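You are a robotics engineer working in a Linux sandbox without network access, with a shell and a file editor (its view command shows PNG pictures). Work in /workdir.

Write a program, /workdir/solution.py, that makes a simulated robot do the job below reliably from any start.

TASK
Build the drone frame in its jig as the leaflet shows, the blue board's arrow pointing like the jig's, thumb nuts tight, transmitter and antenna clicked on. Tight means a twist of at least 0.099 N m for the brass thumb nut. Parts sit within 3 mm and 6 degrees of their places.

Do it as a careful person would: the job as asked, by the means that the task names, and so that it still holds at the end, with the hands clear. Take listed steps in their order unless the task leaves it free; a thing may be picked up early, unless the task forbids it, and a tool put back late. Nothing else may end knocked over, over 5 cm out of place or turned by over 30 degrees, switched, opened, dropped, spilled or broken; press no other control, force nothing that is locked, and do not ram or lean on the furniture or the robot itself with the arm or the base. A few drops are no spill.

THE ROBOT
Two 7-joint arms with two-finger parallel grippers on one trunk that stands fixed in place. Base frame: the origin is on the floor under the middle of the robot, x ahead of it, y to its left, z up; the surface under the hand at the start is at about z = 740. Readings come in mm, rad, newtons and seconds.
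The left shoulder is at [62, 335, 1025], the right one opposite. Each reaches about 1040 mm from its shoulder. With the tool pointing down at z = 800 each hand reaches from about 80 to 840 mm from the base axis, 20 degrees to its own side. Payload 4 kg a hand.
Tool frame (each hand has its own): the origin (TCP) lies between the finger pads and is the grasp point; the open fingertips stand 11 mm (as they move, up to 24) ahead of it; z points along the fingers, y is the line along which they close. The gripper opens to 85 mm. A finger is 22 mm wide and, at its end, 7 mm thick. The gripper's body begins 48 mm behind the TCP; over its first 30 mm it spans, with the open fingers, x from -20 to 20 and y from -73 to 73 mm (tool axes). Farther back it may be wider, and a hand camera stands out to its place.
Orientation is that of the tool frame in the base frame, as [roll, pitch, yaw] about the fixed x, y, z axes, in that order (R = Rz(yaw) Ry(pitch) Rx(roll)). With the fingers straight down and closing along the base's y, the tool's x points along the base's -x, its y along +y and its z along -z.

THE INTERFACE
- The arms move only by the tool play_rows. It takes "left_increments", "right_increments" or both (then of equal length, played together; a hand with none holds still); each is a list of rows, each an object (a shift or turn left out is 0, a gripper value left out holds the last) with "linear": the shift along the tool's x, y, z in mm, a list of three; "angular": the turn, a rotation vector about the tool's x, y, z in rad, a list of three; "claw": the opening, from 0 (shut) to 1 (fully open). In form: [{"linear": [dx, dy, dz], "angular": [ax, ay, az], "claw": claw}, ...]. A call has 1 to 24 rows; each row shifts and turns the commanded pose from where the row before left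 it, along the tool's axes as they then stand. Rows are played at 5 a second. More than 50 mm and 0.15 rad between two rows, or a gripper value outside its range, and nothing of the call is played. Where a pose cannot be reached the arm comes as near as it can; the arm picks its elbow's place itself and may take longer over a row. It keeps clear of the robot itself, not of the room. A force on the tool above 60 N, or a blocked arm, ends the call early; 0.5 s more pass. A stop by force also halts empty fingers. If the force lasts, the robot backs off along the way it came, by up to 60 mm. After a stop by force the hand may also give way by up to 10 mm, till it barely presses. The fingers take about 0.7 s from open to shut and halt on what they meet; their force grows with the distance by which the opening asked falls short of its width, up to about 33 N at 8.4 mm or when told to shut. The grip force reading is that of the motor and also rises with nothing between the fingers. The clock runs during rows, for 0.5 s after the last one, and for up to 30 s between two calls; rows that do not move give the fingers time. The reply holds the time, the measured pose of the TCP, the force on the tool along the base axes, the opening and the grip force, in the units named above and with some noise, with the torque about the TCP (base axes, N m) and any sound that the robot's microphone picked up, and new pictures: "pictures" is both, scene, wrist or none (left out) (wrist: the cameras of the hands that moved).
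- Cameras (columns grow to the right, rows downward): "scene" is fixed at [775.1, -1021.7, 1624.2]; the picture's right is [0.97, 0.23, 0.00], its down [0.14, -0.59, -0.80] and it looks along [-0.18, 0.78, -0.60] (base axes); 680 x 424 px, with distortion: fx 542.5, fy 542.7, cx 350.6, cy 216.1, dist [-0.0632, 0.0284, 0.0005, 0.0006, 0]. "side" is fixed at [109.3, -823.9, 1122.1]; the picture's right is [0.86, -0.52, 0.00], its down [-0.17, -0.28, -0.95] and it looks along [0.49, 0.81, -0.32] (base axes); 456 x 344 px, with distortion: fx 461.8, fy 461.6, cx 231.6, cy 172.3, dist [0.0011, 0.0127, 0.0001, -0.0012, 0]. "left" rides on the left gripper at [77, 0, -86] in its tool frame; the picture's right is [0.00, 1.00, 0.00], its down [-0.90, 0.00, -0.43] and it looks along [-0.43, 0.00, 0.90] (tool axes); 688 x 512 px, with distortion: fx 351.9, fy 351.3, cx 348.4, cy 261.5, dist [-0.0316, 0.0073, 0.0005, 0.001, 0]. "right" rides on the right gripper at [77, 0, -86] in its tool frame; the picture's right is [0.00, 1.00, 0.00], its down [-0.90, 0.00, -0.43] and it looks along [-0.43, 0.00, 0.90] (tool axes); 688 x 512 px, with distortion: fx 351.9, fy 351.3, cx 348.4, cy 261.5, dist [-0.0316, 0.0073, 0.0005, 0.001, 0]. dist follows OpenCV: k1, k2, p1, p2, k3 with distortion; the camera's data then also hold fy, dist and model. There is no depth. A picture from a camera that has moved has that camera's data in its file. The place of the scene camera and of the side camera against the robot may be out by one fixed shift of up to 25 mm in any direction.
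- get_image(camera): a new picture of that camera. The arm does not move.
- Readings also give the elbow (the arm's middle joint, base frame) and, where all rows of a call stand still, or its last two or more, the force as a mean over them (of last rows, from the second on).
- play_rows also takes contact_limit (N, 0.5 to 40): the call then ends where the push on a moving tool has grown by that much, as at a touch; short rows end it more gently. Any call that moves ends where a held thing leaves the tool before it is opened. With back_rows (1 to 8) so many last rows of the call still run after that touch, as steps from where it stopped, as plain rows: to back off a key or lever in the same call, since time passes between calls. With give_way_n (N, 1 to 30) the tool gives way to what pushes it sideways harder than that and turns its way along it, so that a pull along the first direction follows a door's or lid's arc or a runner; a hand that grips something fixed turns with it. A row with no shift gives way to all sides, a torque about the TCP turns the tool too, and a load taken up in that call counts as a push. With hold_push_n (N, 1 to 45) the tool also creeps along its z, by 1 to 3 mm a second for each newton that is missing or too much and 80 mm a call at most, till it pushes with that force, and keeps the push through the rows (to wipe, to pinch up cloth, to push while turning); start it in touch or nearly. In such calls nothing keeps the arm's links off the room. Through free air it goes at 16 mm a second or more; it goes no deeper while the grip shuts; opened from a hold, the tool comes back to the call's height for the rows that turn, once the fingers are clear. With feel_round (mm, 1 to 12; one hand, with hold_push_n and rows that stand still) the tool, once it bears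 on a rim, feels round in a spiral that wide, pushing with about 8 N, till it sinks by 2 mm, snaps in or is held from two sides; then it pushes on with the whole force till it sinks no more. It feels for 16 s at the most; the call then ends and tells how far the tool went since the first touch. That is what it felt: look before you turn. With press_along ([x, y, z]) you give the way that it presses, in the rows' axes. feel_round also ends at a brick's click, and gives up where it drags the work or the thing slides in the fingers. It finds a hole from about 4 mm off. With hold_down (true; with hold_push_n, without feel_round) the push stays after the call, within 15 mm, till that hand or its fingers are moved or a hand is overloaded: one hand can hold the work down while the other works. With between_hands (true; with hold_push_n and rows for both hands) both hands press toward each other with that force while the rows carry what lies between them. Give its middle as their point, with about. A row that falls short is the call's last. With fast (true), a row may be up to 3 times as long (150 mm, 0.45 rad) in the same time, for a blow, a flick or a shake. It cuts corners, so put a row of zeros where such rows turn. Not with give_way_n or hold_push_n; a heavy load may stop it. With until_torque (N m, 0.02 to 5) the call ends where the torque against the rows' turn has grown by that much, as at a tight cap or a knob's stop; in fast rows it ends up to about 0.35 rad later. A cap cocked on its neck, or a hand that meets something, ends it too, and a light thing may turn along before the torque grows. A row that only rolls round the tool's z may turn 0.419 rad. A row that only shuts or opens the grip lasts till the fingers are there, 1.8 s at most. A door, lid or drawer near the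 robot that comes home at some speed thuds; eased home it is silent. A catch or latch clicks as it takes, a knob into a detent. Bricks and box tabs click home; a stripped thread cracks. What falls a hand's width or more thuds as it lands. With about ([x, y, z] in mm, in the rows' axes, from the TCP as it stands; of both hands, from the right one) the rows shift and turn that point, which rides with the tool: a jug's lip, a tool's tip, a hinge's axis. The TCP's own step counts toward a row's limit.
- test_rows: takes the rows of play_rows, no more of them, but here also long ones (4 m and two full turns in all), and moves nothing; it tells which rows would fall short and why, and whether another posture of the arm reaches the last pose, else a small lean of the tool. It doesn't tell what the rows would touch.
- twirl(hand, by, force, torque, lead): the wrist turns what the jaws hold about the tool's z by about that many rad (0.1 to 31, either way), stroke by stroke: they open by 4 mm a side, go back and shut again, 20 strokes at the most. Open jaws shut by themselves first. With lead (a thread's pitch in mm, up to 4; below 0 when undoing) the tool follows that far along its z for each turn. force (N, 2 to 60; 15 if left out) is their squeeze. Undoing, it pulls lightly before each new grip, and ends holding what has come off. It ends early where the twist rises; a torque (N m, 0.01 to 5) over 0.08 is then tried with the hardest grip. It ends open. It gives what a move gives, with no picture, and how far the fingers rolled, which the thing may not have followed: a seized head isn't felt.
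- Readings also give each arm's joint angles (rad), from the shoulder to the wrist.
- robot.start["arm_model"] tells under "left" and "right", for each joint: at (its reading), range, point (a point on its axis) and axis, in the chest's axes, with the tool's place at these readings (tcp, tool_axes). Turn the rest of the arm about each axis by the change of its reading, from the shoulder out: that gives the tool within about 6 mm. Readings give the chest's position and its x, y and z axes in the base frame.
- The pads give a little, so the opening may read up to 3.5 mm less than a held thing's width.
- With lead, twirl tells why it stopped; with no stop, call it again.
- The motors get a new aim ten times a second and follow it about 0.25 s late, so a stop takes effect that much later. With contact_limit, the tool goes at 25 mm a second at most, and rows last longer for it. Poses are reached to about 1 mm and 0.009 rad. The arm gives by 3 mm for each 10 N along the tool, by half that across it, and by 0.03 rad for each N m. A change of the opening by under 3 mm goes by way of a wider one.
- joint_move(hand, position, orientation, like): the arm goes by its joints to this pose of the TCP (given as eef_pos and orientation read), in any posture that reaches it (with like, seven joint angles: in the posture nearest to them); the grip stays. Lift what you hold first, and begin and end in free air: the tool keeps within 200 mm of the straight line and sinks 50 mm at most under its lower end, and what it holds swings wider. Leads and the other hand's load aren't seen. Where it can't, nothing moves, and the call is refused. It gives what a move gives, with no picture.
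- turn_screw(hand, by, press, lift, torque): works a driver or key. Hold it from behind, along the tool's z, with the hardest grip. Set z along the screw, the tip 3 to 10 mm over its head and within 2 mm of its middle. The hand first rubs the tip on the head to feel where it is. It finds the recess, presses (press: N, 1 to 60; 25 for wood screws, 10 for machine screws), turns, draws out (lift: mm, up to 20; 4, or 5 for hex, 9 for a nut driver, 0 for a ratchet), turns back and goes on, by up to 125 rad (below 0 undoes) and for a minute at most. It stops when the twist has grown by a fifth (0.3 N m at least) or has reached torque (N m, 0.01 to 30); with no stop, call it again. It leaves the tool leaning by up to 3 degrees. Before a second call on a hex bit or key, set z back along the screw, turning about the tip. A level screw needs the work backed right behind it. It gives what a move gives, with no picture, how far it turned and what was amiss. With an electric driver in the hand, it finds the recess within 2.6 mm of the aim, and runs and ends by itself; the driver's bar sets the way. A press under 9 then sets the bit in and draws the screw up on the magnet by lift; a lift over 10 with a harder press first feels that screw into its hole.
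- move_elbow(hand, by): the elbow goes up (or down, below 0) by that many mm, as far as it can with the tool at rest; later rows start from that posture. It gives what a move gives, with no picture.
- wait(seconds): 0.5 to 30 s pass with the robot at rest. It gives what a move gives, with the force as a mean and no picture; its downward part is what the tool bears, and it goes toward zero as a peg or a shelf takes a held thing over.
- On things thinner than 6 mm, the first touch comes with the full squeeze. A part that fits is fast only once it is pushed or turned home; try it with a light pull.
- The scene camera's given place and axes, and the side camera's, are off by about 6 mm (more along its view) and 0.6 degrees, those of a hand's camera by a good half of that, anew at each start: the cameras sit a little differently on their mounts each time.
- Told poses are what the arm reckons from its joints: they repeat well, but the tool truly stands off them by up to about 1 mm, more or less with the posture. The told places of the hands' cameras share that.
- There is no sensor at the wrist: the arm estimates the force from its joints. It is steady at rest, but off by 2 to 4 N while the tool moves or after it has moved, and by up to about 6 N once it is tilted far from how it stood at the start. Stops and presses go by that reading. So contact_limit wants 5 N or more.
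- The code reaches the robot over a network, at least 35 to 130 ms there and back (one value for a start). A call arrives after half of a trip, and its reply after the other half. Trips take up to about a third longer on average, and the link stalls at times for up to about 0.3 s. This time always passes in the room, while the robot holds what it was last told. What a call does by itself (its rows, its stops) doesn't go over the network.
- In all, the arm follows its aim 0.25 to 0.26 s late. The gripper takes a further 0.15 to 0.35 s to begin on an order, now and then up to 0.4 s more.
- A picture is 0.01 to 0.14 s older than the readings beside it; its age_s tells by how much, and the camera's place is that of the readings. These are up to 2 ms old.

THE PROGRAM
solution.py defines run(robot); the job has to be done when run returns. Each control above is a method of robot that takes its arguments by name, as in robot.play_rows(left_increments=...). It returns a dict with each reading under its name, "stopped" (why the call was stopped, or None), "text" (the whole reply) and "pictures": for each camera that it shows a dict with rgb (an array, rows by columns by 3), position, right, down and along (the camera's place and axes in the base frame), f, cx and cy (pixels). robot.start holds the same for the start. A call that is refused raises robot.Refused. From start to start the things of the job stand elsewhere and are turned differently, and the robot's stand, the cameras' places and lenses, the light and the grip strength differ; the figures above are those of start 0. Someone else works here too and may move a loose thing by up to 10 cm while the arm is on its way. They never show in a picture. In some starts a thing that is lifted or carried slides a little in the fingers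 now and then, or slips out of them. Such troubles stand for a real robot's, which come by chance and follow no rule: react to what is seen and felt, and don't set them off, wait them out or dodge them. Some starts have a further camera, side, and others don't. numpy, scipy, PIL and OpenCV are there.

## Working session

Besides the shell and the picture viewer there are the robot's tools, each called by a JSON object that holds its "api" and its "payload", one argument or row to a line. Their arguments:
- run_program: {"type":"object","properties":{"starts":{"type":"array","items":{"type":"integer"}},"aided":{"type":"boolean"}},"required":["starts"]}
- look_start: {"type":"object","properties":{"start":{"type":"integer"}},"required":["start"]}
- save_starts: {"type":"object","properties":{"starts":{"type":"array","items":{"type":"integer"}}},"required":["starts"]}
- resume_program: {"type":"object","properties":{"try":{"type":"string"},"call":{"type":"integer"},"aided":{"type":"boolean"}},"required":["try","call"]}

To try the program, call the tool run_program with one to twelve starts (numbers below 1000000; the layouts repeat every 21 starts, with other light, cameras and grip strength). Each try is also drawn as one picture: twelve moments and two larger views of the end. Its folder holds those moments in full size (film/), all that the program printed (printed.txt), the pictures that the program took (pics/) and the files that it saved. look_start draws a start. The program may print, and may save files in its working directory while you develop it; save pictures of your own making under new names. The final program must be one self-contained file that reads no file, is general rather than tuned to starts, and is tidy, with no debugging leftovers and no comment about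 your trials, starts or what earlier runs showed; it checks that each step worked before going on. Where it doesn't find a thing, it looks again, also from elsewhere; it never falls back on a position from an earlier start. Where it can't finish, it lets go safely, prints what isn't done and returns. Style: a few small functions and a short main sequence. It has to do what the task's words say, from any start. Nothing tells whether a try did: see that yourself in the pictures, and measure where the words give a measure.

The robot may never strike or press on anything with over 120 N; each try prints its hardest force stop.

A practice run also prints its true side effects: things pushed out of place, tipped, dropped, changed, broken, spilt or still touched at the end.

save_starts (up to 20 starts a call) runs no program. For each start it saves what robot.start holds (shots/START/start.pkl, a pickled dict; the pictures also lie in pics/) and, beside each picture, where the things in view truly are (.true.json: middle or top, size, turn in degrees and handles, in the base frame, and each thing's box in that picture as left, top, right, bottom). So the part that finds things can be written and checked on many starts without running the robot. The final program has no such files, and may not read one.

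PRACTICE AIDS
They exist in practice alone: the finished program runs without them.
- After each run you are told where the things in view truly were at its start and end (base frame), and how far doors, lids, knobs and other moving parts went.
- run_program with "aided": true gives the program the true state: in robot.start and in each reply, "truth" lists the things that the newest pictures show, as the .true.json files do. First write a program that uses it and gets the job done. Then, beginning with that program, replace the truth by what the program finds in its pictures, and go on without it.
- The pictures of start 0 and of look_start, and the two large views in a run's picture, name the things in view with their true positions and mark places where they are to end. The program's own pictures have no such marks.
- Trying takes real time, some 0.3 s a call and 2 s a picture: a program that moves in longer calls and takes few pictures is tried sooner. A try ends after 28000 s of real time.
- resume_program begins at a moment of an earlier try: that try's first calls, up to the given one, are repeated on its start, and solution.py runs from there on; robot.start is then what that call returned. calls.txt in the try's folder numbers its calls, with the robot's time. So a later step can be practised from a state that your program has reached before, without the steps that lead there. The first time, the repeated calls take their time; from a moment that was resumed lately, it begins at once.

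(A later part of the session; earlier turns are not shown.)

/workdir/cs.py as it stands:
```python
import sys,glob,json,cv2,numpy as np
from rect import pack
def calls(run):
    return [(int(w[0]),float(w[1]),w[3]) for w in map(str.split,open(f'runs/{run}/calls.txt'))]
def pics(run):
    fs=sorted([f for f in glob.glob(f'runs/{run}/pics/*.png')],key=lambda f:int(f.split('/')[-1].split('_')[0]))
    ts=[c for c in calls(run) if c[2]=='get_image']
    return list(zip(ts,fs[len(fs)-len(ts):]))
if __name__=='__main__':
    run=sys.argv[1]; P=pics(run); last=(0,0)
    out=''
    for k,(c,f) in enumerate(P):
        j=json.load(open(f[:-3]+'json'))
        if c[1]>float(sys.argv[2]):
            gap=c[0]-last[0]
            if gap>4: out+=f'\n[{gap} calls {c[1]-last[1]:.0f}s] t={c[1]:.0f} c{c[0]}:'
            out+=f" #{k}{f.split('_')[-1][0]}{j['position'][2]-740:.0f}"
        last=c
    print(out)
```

```bash
cd /workdir && sed -n 985,1290p solution.py
```

```text
    def file(self, part, group, seat=None):
        for parts in (self.built, self.loose, self.astray):
            parts[:] = [other for other in parts if other is not part] + [part] * (parts is group)
        part.seat = seat

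    @contextmanager
    def handling(self, *parts):
        """After a trouble, these parts may be anywhere."""
        try:
            yield
        except Failed:
            for part in parts:
                self.file(part, self.astray)
            raise

    def seat_of(self, part, above=2.2, awry=0.065):
        """The open seat in which the part sits, at most that far above it and that much awry, if there is one."""
        ways = [(way, difference(part.pose, self.frame @ way))
                for kind, seat in self.todo if kind == part.kind for way in ways_round(kind, seat)]
        for way, off in sorted(ways, key=lambda pair: abs(pair[1][5])):
            if norm(off[:2]) < 2.3 and -3 < off[2] < above and norm(off[3:] * (1, 1, WAYS.get(part.kind) != 16)) < awry:
                return way
        return None

    def missing(self, kind):
        return sum(step == kind for step, _ in STEPS) - sum(thing.kind == kind for thing in self.things)

    def use(self, hand):
        for other in self.hands:
            if other is not hand:
                other.park()
        return hand

    def onlooker(self, spot):
        """The hand nearest to the spot, opened so that its camera has a clear view."""
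        hand = self.use(min(self.hands, key=lambda hand: norm(hand.shoulder - spot)))
        hand.open(85, wait=False)
        return hand

    def survey(self, hand):
        self.use(hand).open(85, wait=False)
        views = [hand.look_at(np.array([x, y * np.sign(hand.shoulder[1]), TABLE]) + RANDOM.uniform(-15, 15, 3), 335)
                 for x, y in SURVEY]
        for view in views:
            view.error.expect(0.5, 0.0015)
        self.views = [view for view in self.views if view.hand is not hand] + views
        return views

    def get_ready(self):
        """Finds the jig, calibrates each hand's camera on it, and finds the leaflet and the parts."""
        surveys = {hand: self.survey(hand) for hand in self.hands}
        for hand, views in surveys.items():
            hand.grey = table_colour(views)
            hand.edge = table_edge(views, np.sign(hand.shoulder[1]))
        jigs = [jig for views in surveys.values() for jig in detect("jig", 1, views, [])]
        if not jigs:
            raise Failed("the jig is not found")
        self.jig = max(jigs, key=lambda jig: resemblance(jig.shape, jig.pose[None], self.views)[0])
        for hand in self.hands[::-1]:
            self.calibrate(self.use(hand), surveys[hand])
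        self.home, self.fixed = self.jig.pose, [self.jig, find_leaflet(self.jig, self.views)]
        for hand in self.hands:
            hand.fence = self.fixed[1].pose[0, 3] - 45
        for kind in list(MARKS)[1:]:
            self.take_stock(kind, self.views)
        self.surveyed = [Thing(part.kind, part.pose) for part in self.loose]

    def calibrate(self, hand, views):
        """The jig, seen from all round, tells how the camera is turned on its mount; the finger pads tell where it sits."""
        point = self.jig.middle + 50 * unit((hand.shoulder - self.jig.middle) * (1, 1, 0))
        views = [view for view in views if view.sees(self.jig.middle[None])[0]]
        for yaw, away in ((-2, 250), (0, 230), (2, 250)):
            views.append(hand.look_at(point, away, hand.azimuth(point) + yaw))
            views[-1].error.expect(0.7, 0.001)
        level = pose((*self.jig.pose[:2, 3], TABLE), Z * np.arctan2(*self.jig.pose[1::-1, 0]))
        self.jig.expect((10, 10, 0.5), (0.002, 0.002, 0.1), level)
        hand.mounting.expect((3, 3, 6), 0.006)
        fit([self.jig], views, (), (20, 20, 14, 14, 10, 8, 5, 3, 2, 2))
        view, pads = views[-1], Thing("finger pads", views[-1].tool, 1e-4, 1e-6)
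        view.fingers, view.error = pads.shape, Guess(pose(), 1e-4, 1e-6)
        hand.mounting.expect(2, 1e-6)
        fit([pads], [view], (), (8, 6, 4, 3, 2, 2))
        hand.mounting.expect(1e-4, 1e-6)

    def take_stock(self, kind, views, hints=()):
        """Adds those missing parts of this kind that the pictures show."""
        found = detect(kind, self.missing(kind), views, self.things, hints)
        for part in found:
            seat = None if kind in FASTENED else self.seat_of(part)
            self.file(part, self.loose if seat is None else self.built, seat)
        return found

    def find(self, kind, hints=()):
        """Looks over the whole table for a part of this kind."""
        for hand in sorted(self.hands, key=lambda hand: sum(norm(hand.shoulder - hint[:3, 3]) for hint in hints)) * 2:
            if self.take_stock(kind, self.survey(hand), hints):
                return
        raise Lost(f"no {kind} is to be found")

    def find_again(self, part):
        """Looks round the spot where a part last was, and then everywhere."""
        spot = np.r_[part.middle[:2], TABLE]
        hand = self.onlooker(spot)
        views = [hand.look_at(spot + (100, 0, 0) + (*corner * (45, 60), 0), 280) for corner in CORNERS]
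        for view in views:
            view.error.expect(0.2, 0.0007)
        hints = [part.pose] + [self.frame @ seat for kind, seat in self.todo if kind == part.kind == self.todo[0][0]]
        if not self.take_stock(part.kind, views, hints) and self.missing(part.kind):
            self.find(part.kind, hints)
        self.astray.remove(part)

    def measure(self, view):
        """Locates the jig and what is built in it, as this picture has them."""
        self.jig.expect((3, 3, 1), (0.004, 0.004, 0.01), self.home)
        for body, reaches in (([self.jig], (14, 9, 5, 3, 2)), ([p for p in self.built if "arm" not in p.kind], (5, 3, 2, 2))):
            for part in self.built:
                part.expect((0.7, 0.7, 0.1), (0.001, 0.001, 0.01), self.jig.pose @ part.seat)
            if body:
                fit(body, [view], self.things, reaches)
        for part in self.built[1:]:
            if part.kind not in FASTENED and absent(part, view, self.things):
                self.file(part, self.astray)
                raise Failed(f"the {part.kind} has left its seat")

    def clutter(self, points):
        """How many of the lower points no picture shows with bare table, flat wood or a known part behind them."""
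        views = sorted(self.views, key=lambda view: norm(view.camera[:3, 3] - points[0]))[:6]
        points = points[points[:, 2] < TABLE + 95]
        flat = [view.paint_at(points, "grey") + view.paint_at(points, "wood") * (points[:, 2] > TABLE + 12) for view in views]
        points = points[np.max(flat, 0) < 0.55]
        return (clearance(points, self.surveyed) > 8).sum() if len(points) else 0


# ---------------------------------------------------------------- choosing grips

LENGTHWISE, CROSSWISE, ANY_WAY = (0, np.pi), (np.pi / 2, -np.pi / 2), tuple(np.arange(16) * np.pi / 8)
ARM_HOLDS = [(12, 0, LENGTHWISE, 12.6, 0.8, 5, 0), (43, 0, LENGTHWISE, 12.6, 0.8, 5, 1), (88.1, 0, ANY_WAY, 29.8, 1.5, 20, 2),
             (88.1, 0, CROSSWISE, 27.7, 9, 28, 2.5)]

# Where a part can be held: x, y, the hand's yaws, width, height of the fingertips and of the part there, drawback.
HOLDS = {"bottom plate": [(x, 0, [yaw], 46, 14, 49, 0.5 + x * np.cos(yaw) / 84) for x in (-42, 42) for yaw in LENGTHWISE],
         "middle plate": [*((x, 0, LENGTHWISE, 34.4, 6, 21, 0) for x in (-PIN, PIN)),
                          *((0, y, CROSSWISE, 34.4, 6, 21, 0) for y in (-PIN, PIN)), (0, 0, ANY_WAY[2::4], 47, 7, 21, 0.5)],
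         "top plate": [(x, 0, LENGTHWISE, 56.2, -4, 2, abs(x) / 30) for x in range(-42, 43, 7)],
         "orange arm": ARM_HOLDS, "silver arm": ARM_HOLDS,
         "transmitter": [(0, 0, LENGTHWISE, 28.2, 2, 10, 0), (0, 0, CROSSWISE, 26.2, 2, 10, 0.5)],
         "red board": [(0, 0, LENGTHWISE + CROSSWISE, 41.2, 0.8, 6.5, 0)],
         "blue board": [(0, 0, LENGTHWISE, 39, 0.8, 7.7, 0), (0, 0, CROSSWISE, 39, 0.8, 6, 1)],
         "spacer": [(0, 0, ANY_WAY, 10.9, 15, 30, 0)], "nut": [(0, 0, ANY_WAY, 16, 3, 10.5, 0)],
         "camera": [(0, 0, LENGTHWISE, 58.8, 5, 18, 0), (21.5, 0, LENGTHWISE, 32.8, 5, 18, 1),
                    *((0, y, CROSSWISE, 16.8, 3, 18, 2) for y in (-28.5, 28.5))],
         "antenna": [(0, 0, ANY_WAY, 16, 41, 56, 0)]}
PITCHES = (0, 0.2, -0.2, 0.4, -0.4, 0.6, -0.6, 0.8, -0.8, 1.0, -1.0)
DETOUR = 3.0

Grip = namedtuple("Grip", "number pose width low drawback")
Plan = namedtuple("Plan", "cost hand grip seat")


@cache
def pad_pose(width, height, pitch):
    """The pitched tool pose that has the pads' lowest corner at z = 0 and, up to that height, their middle at x = 0."""
    pitched = turn(Y * pitch) @ DOWN
    pad = apply(pitched, [(a, 0, fingertip(width) - b) for a in range(-11, 12) for b in range(30)])
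    bottom = pad[:, 2].min()
    return pose((-pad[pad[:, 2] < bottom + height, 0].mean(), 0, -bottom)) @ pitched


def grips(part):
    """Tool poses in the part's frame. A toppled part is taken at the same spots, from the side that now is up.

    A thin edge is always taken with the pads' corners, as their rounded ends would ride over it.
    """
    found, toppled, floor = [], bool(tilt(part.pose) > 0.6), part.skin[:, 2].min()
    for x, y, yaws, width, low, high, drawback in HOLDS[part.kind]:
        for yaw in np.add(yaws, np.arctan2(*part.pose[2, 1::-1]) * (toppled and yaws is ANY_WAY)):
            spot, height, over = pose((x, y, low), Z * yaw), high - low, low
            if toppled:
                spot = spot @ pose(Z * height / 2, Y * np.arctan2(*(part.pose @ spot)[2, ::2]))
                level = (part.pose @ spot)[2, 3] - floor
                depth = np.clip(level - 0.8, 2, 7)
                spot, height, over = spot @ pose(-Z * depth), round(1.5 * depth), level - depth
            for pitch, aside in [*product(PITCHES[low < 0:], [0]), *product(PITCHES[:3], [-6, 6] * toppled)]:
                tool = spot @ pose(X * aside) @ pad_pose(width, height, pitch)
                found.append(Grip(len(found), tool, width, over, drawback + abs(pitch) + abs(aside) / 12))
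    return found


def upset(kind, grip):
    """How far from upright a part that is held so is laid down: not at all, so little that it rights itself, or on its side."""
    lean, most = np.pi - tilt(grip), 1.08 if grip[2, 0] > 0 else 0.86
    least = max(lean - most, 0) + 0.03 * (lean > most)
    return least if least < (0.1 if kind in ("spacer", "antenna") else 0.4) else np.clip(1.3, least, lean)


def crowding(tool, gap, things):
    """How far the hand cuts into the room it should keep; it keeps the more, the farther from its fingertips."""
    hand, tip = gripper(round(gap)), fingertip(gap)
    things = [thing for thing in things if norm(thing.middle - tool[:3, 3]) < thing.shape.radius + 130]
    skin = np.r_[hand.skin[::7], hand.skin[hand.skin[:, 2] > tip - 8]]
    own = apply(tool, skin)
    others = apply(inverse(tool), np.vstack([thing.skin[::2] for thing in things if thing.shape.radius < 100] + [Z]))
    room = np.r_[np.minimum(clearance(own, things), own[:, 2] - TABLE), distance(hand.solids, others)]
    return max(np.max(np.clip((tip - np.r_[skin[:, 2], others[:, 2]] - 12) / 12, 0, 10) - room), 0)


def hindrance(bench, tool, grip, views):
    """The cost of what the hand would meet there: known things, other things, and wood right under the fingertips."""
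    cut = crowding(tool, grip.width + 11, bench.things)
    soles = apply(tool, [(x, side * (grip.width / 2 + y), fingertip(grip.width) - 3)
                         for x, y, side in product(range(-13, 14, 2), (5, 11), (-1, 1))])
    clutter = np.sqrt(bench.clutter(apply(tool, gripper(round(grip.width + 11)).skin[::3]))) + bench.clutter(soles) / 2
    wood = np.mean([view.paint_at(soles, "wood") > 0.5 for view in views]) if len(views) and grip.low < 0 else 0
    return cut * (cut + 1) + clutter / 5 + 12 * wood


def best_plan(bench, part, seats, last=None, views=()):
    """The handiest way to take a part: straight to one of the seats, or else to lay it down somewhere."""
    choices = grips(part)
    numbers, poses, _, _, drawbacks = map(np.array, zip(*choices))
    leans, tools = np.pi - tilt(poses), part.pose @ poses
    awry = 5 * leans + 99 * (leans > (0.01 if part.kind in FASTENED else 0.41))
    detour = DETOUR + np.minimum(leans, 1) ** 2 + 4 * np.array([upset(part.kind, grip) for grip in poses])
    plans = []
    for hand in bench.hands:
        taking = drawbacks + hand.strain(tools) + 0.3 * (norm(difference(hand.rest, hand.tool)) < 30)
        for used, tool in bench.tried:
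            apart = norm(tools[:, :3, 3] - tool[:3, 3])
            taking += ((tools[:, :3, 1] @ tool[:3, 1]) ** 6 * (1 + (apart < 3)) + 0.4 * (used is hand)) * (apart < 20)
        taking -= 0.8 * (numbers == last.grip.number) + 0.4 if last and hand is last.hand else 0
        for goal in [*seats, None]:
            costs = taking + (detour if goal is None else awry + hand.strain(bench.frame @ goal @ poses))
            plans += [Plan(cost, hand, grip, goal) for cost, grip in zip(costs, choices) if cost < 90]
    best, at_pick = Plan(90, None, None, None), {}
    for plan in sorted(plans, key=lambda plan: plan.cost):
        grip = plan.grip
        if plan.cost >= best.cost:
            break
        if grip.number not in at_pick:
            at_pick[grip.number] = hindrance(bench, part.pose @ grip.pose, grip, views)
        cost = plan.cost + at_pick[grip.number]
        if cost < best.cost and plan.seat is not None:
            cost += 2 * crowding(bench.frame @ plan.seat @ grip.pose, grip.width + 8, bench.things) ** 2
        best = min(best, plan._replace(cost=cost - 0.1), key=lambda plan: plan.cost)
    if not best.hand:
        raise Failed(f"the {part.kind} cannot be gripped")
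    return best


def vantage(hand, part, near):
    """A high tool pose that shows the part from as different a side as can be from the pose near it."""
    def merit(tool):
        camera = tool @ hand.mount
        local = apply(inverse(camera), part.skin)
        behind = hidden(gripper(85, False).solids, apply(inverse(tool), part.skin), (hand.mount @ hand.mounting.pose)[:3, 3])
        seen = ((np.abs(local[:, :2]) < local[:, 2:] * (0.85, 0.6)).all(1) & ~behind).mean()
        parallax = norm(unit(camera[:3, 3] - part.middle) - unit((near @ hand.mount)[:3, 3] - part.middle))
        return 2 * seen + parallax - 9 * (hand.strain(tool) > 90 or tool[0, 3] > max(hand.fence, near[0, 3]))

    sideways = (-70, -35, 0, 35, 70) if near[0, 3] < hand.fence else (0,)
    return max((pose((x, y, CRUISE - near[2, 3])) @ near for x, y in product(range(-105, 71, 35), sideways)), key=merit)


def vacant(bench, load, tools, things, room):
    """Tells whether the table is bare under and round these points, and nothing is in the way of these (tool, gap)."""
    ground = load * (1, 1, 0) + Z * (TABLE + 1)
    return clearance(ground, things).min() > room \
        and not bench.clutter(np.vstack([ground + (*corner * room / 2, 0) for corner in CORNERS] + [ground])) \
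        and all(crowding(tool, gap + 3, things) < 4 and bench.clutter(apply(tool, gripper(round(gap)).skin[::3])) < 40 - room
                for tool, gap in tools)


def free_place(bench, hand, aside=False):
    """A pose for the held part on bare table, between the hands or aside: upright, or else with its top toward them."""
    part, grip, fingers = hand.held, inverse(hand.hold), gripper(round(hand.gap + 9)).skin
    others = [thing for thing in bench.things if thing is not part]
    stance = turn(unit(swing(grip[:3, 2], -Z)) * upset(part.kind, grip)) @ pose(-part.shape.middle)
    height = TABLE - apply(stance, np.vstack([part.shape.skin, apply(grip, fingers)]))[:, 2].min()
    places = np.array([pose((x, y, height), Z * yaw) @ stance
                       for x, y, yaw in product(range(320, 720, 25), range(-350, 351, 25), ANY_WAY)])
    handy = (450, hand.shoulder[1] * aside)
    costs = norm(places[:, :2, 3] - handy) / 150 + hand.strain(places @ grip) + 1.5 * places[:, 0, 2]
    for room, place in product((30, 14), places[np.argsort(costs)][:(costs < 90).sum()]):
        if vacant(bench, apply(place, part.shape.skin[::3]), [(place @ grip, hand.gap + 9)], others, room):
            return place
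    return hand.source


def lying_on(bench, part):
    """A loose part that clearly lies on this one, if there is one."""
    base = part.shape.solids[:1]
    for other in part.near(bench.loose, 0):
        underside = apply(inverse(part.pose), other.skin[other.shape.skin[:, 2] == 0])
        over = plan_distance(base, *underside.T[:2]) < 0
        if over.mean() > 0.03 and underside[over, 2].mean() > base[0, 6] - 0.5 and tilt(part.pose) < 0.6:
            return other
    return None


def in_the_way(bench):
    """A loose part that stands where the frame is to be built, if there is one."""
    frame = [Thing(kind, bench.jig.pose @ seat) for kind, seat in bench.todo if kind in ("bottom plate", *ARMS)]
    return next((part for part in bench.loose if part.shape.radius < 40 and clearance(part.skin, frame).min() < 25), None)
```

{"api": "save_starts", "payload": {
  "starts": [243,250]
}}

```text
shots/243: start.pkl, pics/000_scene.true.json, pics/000_right.true.json, pics/000_left.true.json, pics/000_side.true.json
shots/250: start.pkl, pics/000_scene.true.json, pics/000_right.true.json, pics/000_left.true.json, pics/000_side.true.json
```

```bash
cd /workdir && export OMP_NUM_THREADS=1 && cat rep.py && python cp.py 049_start243 1.0 32 33 34 35 36 45 && sed -n 540,790p solution.py
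```

```text
# rebuild a bench from the pictures of a final-build run
from off import *
from cs import pics
import json,os
def picture(f):
    p=json.load(open(f[:-3]+'json')); p['rgb']=cv2.imread(f)[...,::-1].copy(); return p
def view_of(b,f,gap=85):
    h=b.hands['right' in f]; p=picture(f); h.tool=camera_pose(p)@inverse(h.mount); h.gap=gap; return View(h,p)
def rebuilt(run):
    P=pics(run); robot=types.SimpleNamespace(start=pickle.load(open(f'shots/{run[-3:]}/start.pkl','rb'))); b=Bench(robot); it=iter(P)
    for h in b.hands:
        h.look_at=lambda *a: view_of(b,next(it)[1]); h.park=lambda:None; h.open=lambda *a,**k:None
    c=f'/tmp/{run}.pkl'
    if not os.path.exists(c):
        b.get_ready()
        pickle.dump(([(t.kind,t.pose) for t in b.things],[(h.mounting.pose,h.grey,h.edge,h.fence) for h in b.hands]),open(c,'wb'))
    else:
        T,H=pickle.load(open(c,'rb')); T=[Thing(*a) for a in T]; b.fixed,b.loose,b.jig,b.home=T[:2],T[2:],T[0],T[0].pose; b.surveyed=[Thing(t.kind,t.pose) for t in b.loose]
        for h,(m,h.grey,h.edge,h.fence) in zip(b.hands,H): h.mounting=Guess(m,1e-4,1e-6)
        b.views=[view_of(b,f) for _,f in P[:18]]
    return b,P
if __name__=='__main__':
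    import sys; b,P=rebuilt(sys.argv[1]); print(fmt(b.things))
        if (np.max([view.paint_at(strip, "grey") for view in views], 0) > 0.6).mean() < 0.1:
            break
    return y


# For each kind: the paint that gives it away, and the least and greatest half width of a patch of it.
MARKS = {"jig": ("orange", 7, 17), "spacer": ("purple", 2.5, 9), "top plate": ("teal", 4, 24), "red board": ("red", 9, 30),
         "blue board": ("blue", 2.5, 24), "antenna": ("red", 4, 13), "nut": ("brass", 3, 12),
         "camera": ("orange", 3, 14), "orange arm": ("orange", 8, 20), "silver arm": ("orange", 1.2, 16),
         "middle plate": ("brass", 0.8, 4.5), "transmitter": ("brass", 0.8, 5), "bottom plate": ("black", 11, 45)}
STRAPS = ("black", 3, 9)
LEANING, TOPPLED = (0, 0.1, 0.2, 0.3, 0.4, 0.5, 0.65), (0.8, 1.2, 1.57, 1.57, 1.57, 2, 2.4, 2.4, 3)


def seeds(kind, mark, view, known):
    """Spots where a thing of this kind may show the mark, but for those that belong to a known thing."""
    (paint, thinnest, thickest), eye = mark, view.camera[:3, 3]
    mask = cv2.morphologyEx(np.uint8(view.paints[..., PAINTS.index(paint)] > 35), cv2.MORPH_CLOSE, np.ones((7, 7)))
    depth = cv2.distanceTransform(mask, cv2.DIST_L2, 3)
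    smooth = cv2.GaussianBlur(depth, (0, 0), 2)
    rows, columns = np.nonzero((smooth == cv2.dilate(smooth, np.ones((17, 17)))) & (depth > 0))
    spots = view.spot(np.c_[columns, rows], TABLE + 4 + SHAPES[kind].patches[paint][:, 2].mean())
    widths = depth[rows, columns] * apply(inverse(view.camera), spots)[:, 2] / view.focal[0]
    on_table = (spots[:, 0] > 200) & (spots[:, 0] < 1080) & (np.abs(spots[:, 1]) < view.hand.edge + 10)
    spots = spots[(widths > thinnest) & (widths < thickest) & on_table]
    covers = [thing for thing in known if thing.kind not in ("jig", "middle plate", "top plate") and thing.seat is None]
    theirs = np.vstack([-1e4 * X] + [apply(thing.pose, thing.shape.patches.get(paint, np.zeros((0, 3)))) for thing in known])
    return [(paint, eye, spot) for spot in spots[view.sees(spots, covers)]
            if norm(np.cross(theirs - eye, unit(spot - eye))).min() > 4]


def resemblance(shape, places, views, paints=None):
    """For each pose, how well the pictures show the shape's paints and edges there."""
    shares = []
    for paint in paints or shape.patches:
        points = shape.patches[paint] @ places[:, :3, :3].transpose(0, 2, 1) + places[:, None, :3, 3]
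        shares += [np.mean([view.paint_at(points, paint).mean(1) for view in views], 0)] * (1 + (paint == "edge"))
    return np.exp(np.log(np.add(shares, 0.05)).mean(0))


def shaken(shape, places, spread):
    count = len(places)
    size = spread * RANDOM.uniform(0.2, 1.3, (count, 1)) * np.where(RANDOM.random((count, 1)) < 0.5, 1, (1, 1, 0, 0, 0, 1))
    step = RANDOM.normal(size=(count, 6)) * size
    out = places.copy()
    out[:, :3, :3] = Rotation.from_rotvec(step[:, 3:] / shape.radius).as_matrix() @ places[:, :3, :3]
    out[:, :3, 3] += step[:, :3] + (places[:, :3, :3] - out[:, :3, :3]) @ shape.middle
    return out


def lowest(shape, places):
    return places[..., 2, 3] + (places[..., 2, :3] @ shape.skin[::3].T).min(-1)


def search(shape, seed, floors, leans, views, trials):
    """For each lean, the pose that fits the pictures best of those with the seed's paint on its ray; the best first."""
    (paint, eye, spot), count, brood = seed, trials * len(leans), 20
    angles = np.c_[RANDOM.uniform(-np.pi, np.pi, count), np.repeat(leans, trials), RANDOM.uniform(-np.pi, np.pi, count)]
    toppled = min(leans) > 0.7
    if toppled and shape.radius > 60:
        angles[:, 0] = np.pi * (angles[:, 0] > 0) + RANDOM.normal(0, 0.25, count)
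    places = np.tile(pose(), (count, 1, 1))
    places[:, :3, :3] = Rotation.from_euler("zxz", angles).as_matrix()
    heights = TABLE + RANDOM.choice(floors, count) - lowest(shape, places)
    marks = np.einsum("nij,nj->ni", places[:, :3, :3], RANDOM.choice(shape.patches[paint], count))
    places[:, :3, 3] = eye + np.outer(heights + marks[:, 2] - eye[2], spot - eye) / (spot - eye)[2] - marks
    for size in np.geomspace(2 + shape.radius / 8, 0.7, 14):
        scores = resemblance(shape, places, views, (paint, "edge") * toppled) * (lowest(shape, places) > TABLE - 5)
        scores = (scores * (places[:, 2, 2] + 12) / 13).reshape(len(leans), -1)
        best = places.reshape(len(leans), -1, 4, 4)[np.arange(len(leans)), scores.argmax(1)]
        if scores.max() < 0.3 - size / 100:
            return []
        places = shaken(shape, np.repeat(best, brood, 0), size)
        places[::brood] = best
    return [best[k] for k in np.argsort(-scores.max(1)) if scores[k].max() > max(0.34, 0.9 * scores.max())]


def showing(thing, paint, views, others):
    """How much the pictures show the paint at each visible point where the thing has it."""
    points, covers = apply(thing.pose, thing.shape.patches[paint]), [thing, *thing.near(others)]
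    return np.concatenate([view.paint_at(points[view.sees(points, covers)], paint) for view in views])


def likeness(thing, views, others=()):
    """From 0 to 1: how well the pictures show this thing at its pose, as far as nothing hides it."""
    if thing.kind in BACKS and tilt(thing.pose) > 2:
        thing, others = Thing(BACKS[thing.kind], thing.pose @ thing.shape.flip), thing.near(others)
    shares = [np.r_[showing(thing, paint, views, others), 0, 1].mean() for paint in thing.shape.patches]
    return agreement(thing, views, others) * np.exp(np.log(shares).mean())


def absent(thing, view, others):
    """Tells whether the thing's telling paint and its edges are missing where the picture should show them."""
    seen = showing(thing, MARKS[thing.kind][0], [view], others)
    return len(seen) > 14 and seen.mean() < 0.06 and agreement(thing, [view], others) < 0.15


def refit(thing, views, others=()):
    """Fits a thing from its expected pose, and from the likeliest of many within its doubt. Tells its likeness."""
    starts, results = [thing.expected], []
    for best in np.zeros((2, 6)):
        for size, count in ((1, 200), (0.5, 80), (0.25, 60)):
            steps = np.r_[[best], best + size * RANDOM.normal(size=(count, 6))]
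            places = np.array([nudged(thing.expected, thing.doubt @ step) for step in steps])
            best = steps[np.argmax(resemblance(thing.shape, places, views) - norm(steps) / 100)]
        starts.append(nudged(thing.expected, thing.doubt @ best))
    for thing.pose in starts:
        fit([thing], views, others, (7, 5, 3, 2, 2))
        strain = norm(np.linalg.solve(thing.doubt, difference(thing.pose, thing.expected)))
        results.append((likeness(thing, views, others) - strain / 100, thing.pose))
    score, thing.pose = max(results, key=lambda result: result[0])
    fit([thing], views, others, (3, 2))
    return score


def best_fit(thing, guesses, views, others=(), frame=None):
    """Fits a thing from each guess (pose, shift, spin, bonus) and keeps the best. Tells its likeness."""
    results = []
    for place, shift, spin, bonus in guesses:
        thing.expect(shift, spin, place, frame)
        results.append((refit(thing, views, others), bonus, thing.pose))
    score, _, thing.pose = max(results, key=lambda result: sum(result[:2]))
    return score


def oriented(thing, views, others=()):
    """Of the poses that look nearly alike, the one that fits best; in doubt, the right way up."""
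    spins = [turn(Z * np.pi * k / 2) for k in np.arange(4 / WAYS.get(thing.kind, 1))]
    flips = [thing.shape.flip @ spin for spin in (spins if thing.kind in BACKS else spins[:1])]
    rivals = [Thing(thing.kind, thing.pose @ way, 8, 3 / thing.shape.radius) for way in spins + flips]
    doubt = 0.1 if thing.kind in BACKS else 0.05 if thing.kind in (*ARMS, "nut", "antenna") else 1
    return max(rivals, key=lambda rival: likeness(rival, views, others) - doubt * (tilt(rival.pose) > 2))


def candidates(kind, seed, views, known, thorough):
    """Things that may be at a seed, with their scores. A thorough search also tries them toppled in every way."""
    shape, spot = SHAPES[kind], seed[2]
    views = sorted((view for view in views if view.sees(spot[None])[0]),
                   key=lambda view: norm(view.camera[:3, 3] - spot) + 200 * (view.hand.shoulder[1] * spot[1] < 0))[:4]
    if not views:
        return
    floors = [0, 0, 9, 11, BED, *{thing.seat[2, 3] + thing.shape.solids[0, 6] for thing in known
                                  if thing.seat is not None and norm(thing.middle - spot) < thing.shape.radius + 50}]
    leans = [0, 0, 0, 0, 0.1, 0.25] + ([0.8, 1.57] if shape.radius < 38 else [0.2, 0.3])
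    if kind == "jig":
        floors, leans = [0], [0] * 8
    places = search(shape, seed, floors, leans, views[:3], 125)[:1]
    for leans in (LEANING, TOPPLED) * thorough:
        places += search(shape, seed, floors, leans, views[:3], 400)[:2]
    if thorough and kind in BACKS:
        places += [place @ shape.flip for place in search(SHAPES[BACKS[kind]], seed, floors, LEANING, views[:3], 400)]
    for place in places:
        thing = oriented(Thing(kind, place), views[:3], known)
        fit([thing], views, known, (8, 6, 4, 3, 2, 2))
        yield scored(thing, views, known)


def scored(thing, views, known):
    """The thing the right way round, after its score: less if it is toppled or seen only once, none for the other kind of arm."""
    thing = oriented(thing, views[:3], known)
    score = likeness(thing, views, known)
    if thing.kind in ARMS:
        bell = showing(Thing("orange arm", thing.pose), "orange metal", views, known)
        score *= ((bell - 0.4).sum() > 0) == (thing.kind == "orange arm")
    return score * (max(thing.pose[2, 2], 0) + 6) / 7 * (1 if len(views) > 1 else 0.7), thing


def detect(kind, count, views, known, hints=()):
    """Up to so many things of this kind besides the known things. Hints are poses to try first, and to search round."""
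    found = []
    for thing in (Thing(kind, place, 2, 1.5 / SHAPES[kind].radius) for place in hints):
        if near := [view for view in views if view.sees(thing.middle[None])[0]][-4:]:
            refit(thing, near, known)
            found.append(scored(thing, near, known))
    paint, thinnest, _ = MARKS[kind]
    for mark in [MARKS[kind]] + ([(paint, thinnest / 3, thinnest)] + [STRAPS] * (kind in ARMS)) * bool(hints):
        queue, tried = [seed for view in views for seed in seeds(kind, mark, view, known)], []
        for seed in sorted(queue, key=lambda seed: sum(norm(seed[2] - hint[:3, 3]) for hint in hints[:1])):
            sure = distinct([thing for score, thing in found if score > 0.55 - 0.1 * bool(hints and tried)], known)
            if len(sure) < count and clearance(seed[2][None], sure)[0] > min(SHAPES[kind].radius / 5, 7) \
                    and all(norm(seed[2] - spot) > 3 + 2 * mark[1] for spot in tried):
                tried.append(seed[2])
                found += candidates(kind, seed, views, known, bool(hints) and len(tried) < 9)
    return distinct([thing for score, thing in sorted(found, key=lambda pair: -pair[0]) if score > 0.25], known)[:count]


def distinct(things, known):
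    """Those of the things that rest on something and don't stick in a known or an earlier one."""
    kept = []
    for thing in things:
        skin = thing.skin
        room, height = clearance(skin, [*known, *kept]), skin[:, 2].min() - TABLE
        if height > -8 and (height < 45 or room.min() < 5) and (room < -0.7).mean() < 0.4 \
                and all(norm(thing.middle - other.middle) > 0.6 * thing.shape.radius
                        for other in [*known, *kept] if abs(other.shape.radius - thing.shape.radius) < 1):
            kept.append(thing)
    return kept


def find_leaflet(jig, views):
    places = np.array([jig.pose @ pose((x, y, 0), Z * yaw) @ turn(X * np.pi / 3)
                       for x, y, yaw in product(range(-200, 201, 7), range(125, 260, 5), np.linspace(-0.14, 0.14, 9))])
    views = [view for view in views if view.sees(apply(jig.pose, [(0, 230, 60)]))[0]]
    return Thing("leaflet", places[resemblance(SHAPES["leaflet"], places, views).argmax()])


def clearance(points, things):
    """Each point's distance from the nearest of the things."""
    return np.min([np.full(len(points), 99.0)] + [distance(thing.shape.solids, apply(inverse(thing.pose), points))
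                   for thing in things if norm(points - thing.middle).min() < thing.shape.radius + 30], axis=0)


# ---------------------------------------------------------------- moving

DOWN = turn(X * np.pi)
CRUISE = TABLE + 130
UPPER_ARM, FOREARM, WRIST, REACH = 420.8, 314.4, 309.5, 724.0
POSTURE = [0, 0.5, 0, 1.5, 0, 1.1, 0]


def upright(position, yaw, lean=(0, 0, 0)):
    """A tool pose with the fingers down and the camera on the side that yaw points to, then leaned."""
    return pose(position, lean) @ turn(Z * yaw) @ DOWN


def attitude(tool):
    """The position, yaw and lean that make this tool pose."""
    lean = swing(-Z, tool[:3, 2])
    level = turn(-lean) @ tool
    return np.r_[tool[:3, 3], np.arctan2(level[1, 0], level[0, 0]), lean]


def raised(frame, by):
    return pose(Z * by) @ frame


class Hand:
    """One arm. Its aim is the pose it was last told, tool the pose it reads, hold the held part's pose in the tool."""

    def __init__(self, robot, side):
        self.robot, self.side, self.heard = robot, side, ""
        self.held = self.hold = self.source = None
        self.note(robot.start)
        model = robot.start["arm_model"][side]
        self.shoulder = np.add(robot.start["chest position"], model["point"][1])
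        self.sense = np.sign(model["axis"][6][2])
        self.aim, self.claw, self.fence, self.stuck = self.tool, 1.0, 720.0, False
        self.mount = inverse(self.tool) @ camera_pose(robot.start["pictures"][side])
        self.mounting = Guess(pose(), 1e-4, 1e-6)
        self.rest = upright((500, 1.5 * self.shoulder[1], TABLE + 200), 0)
```

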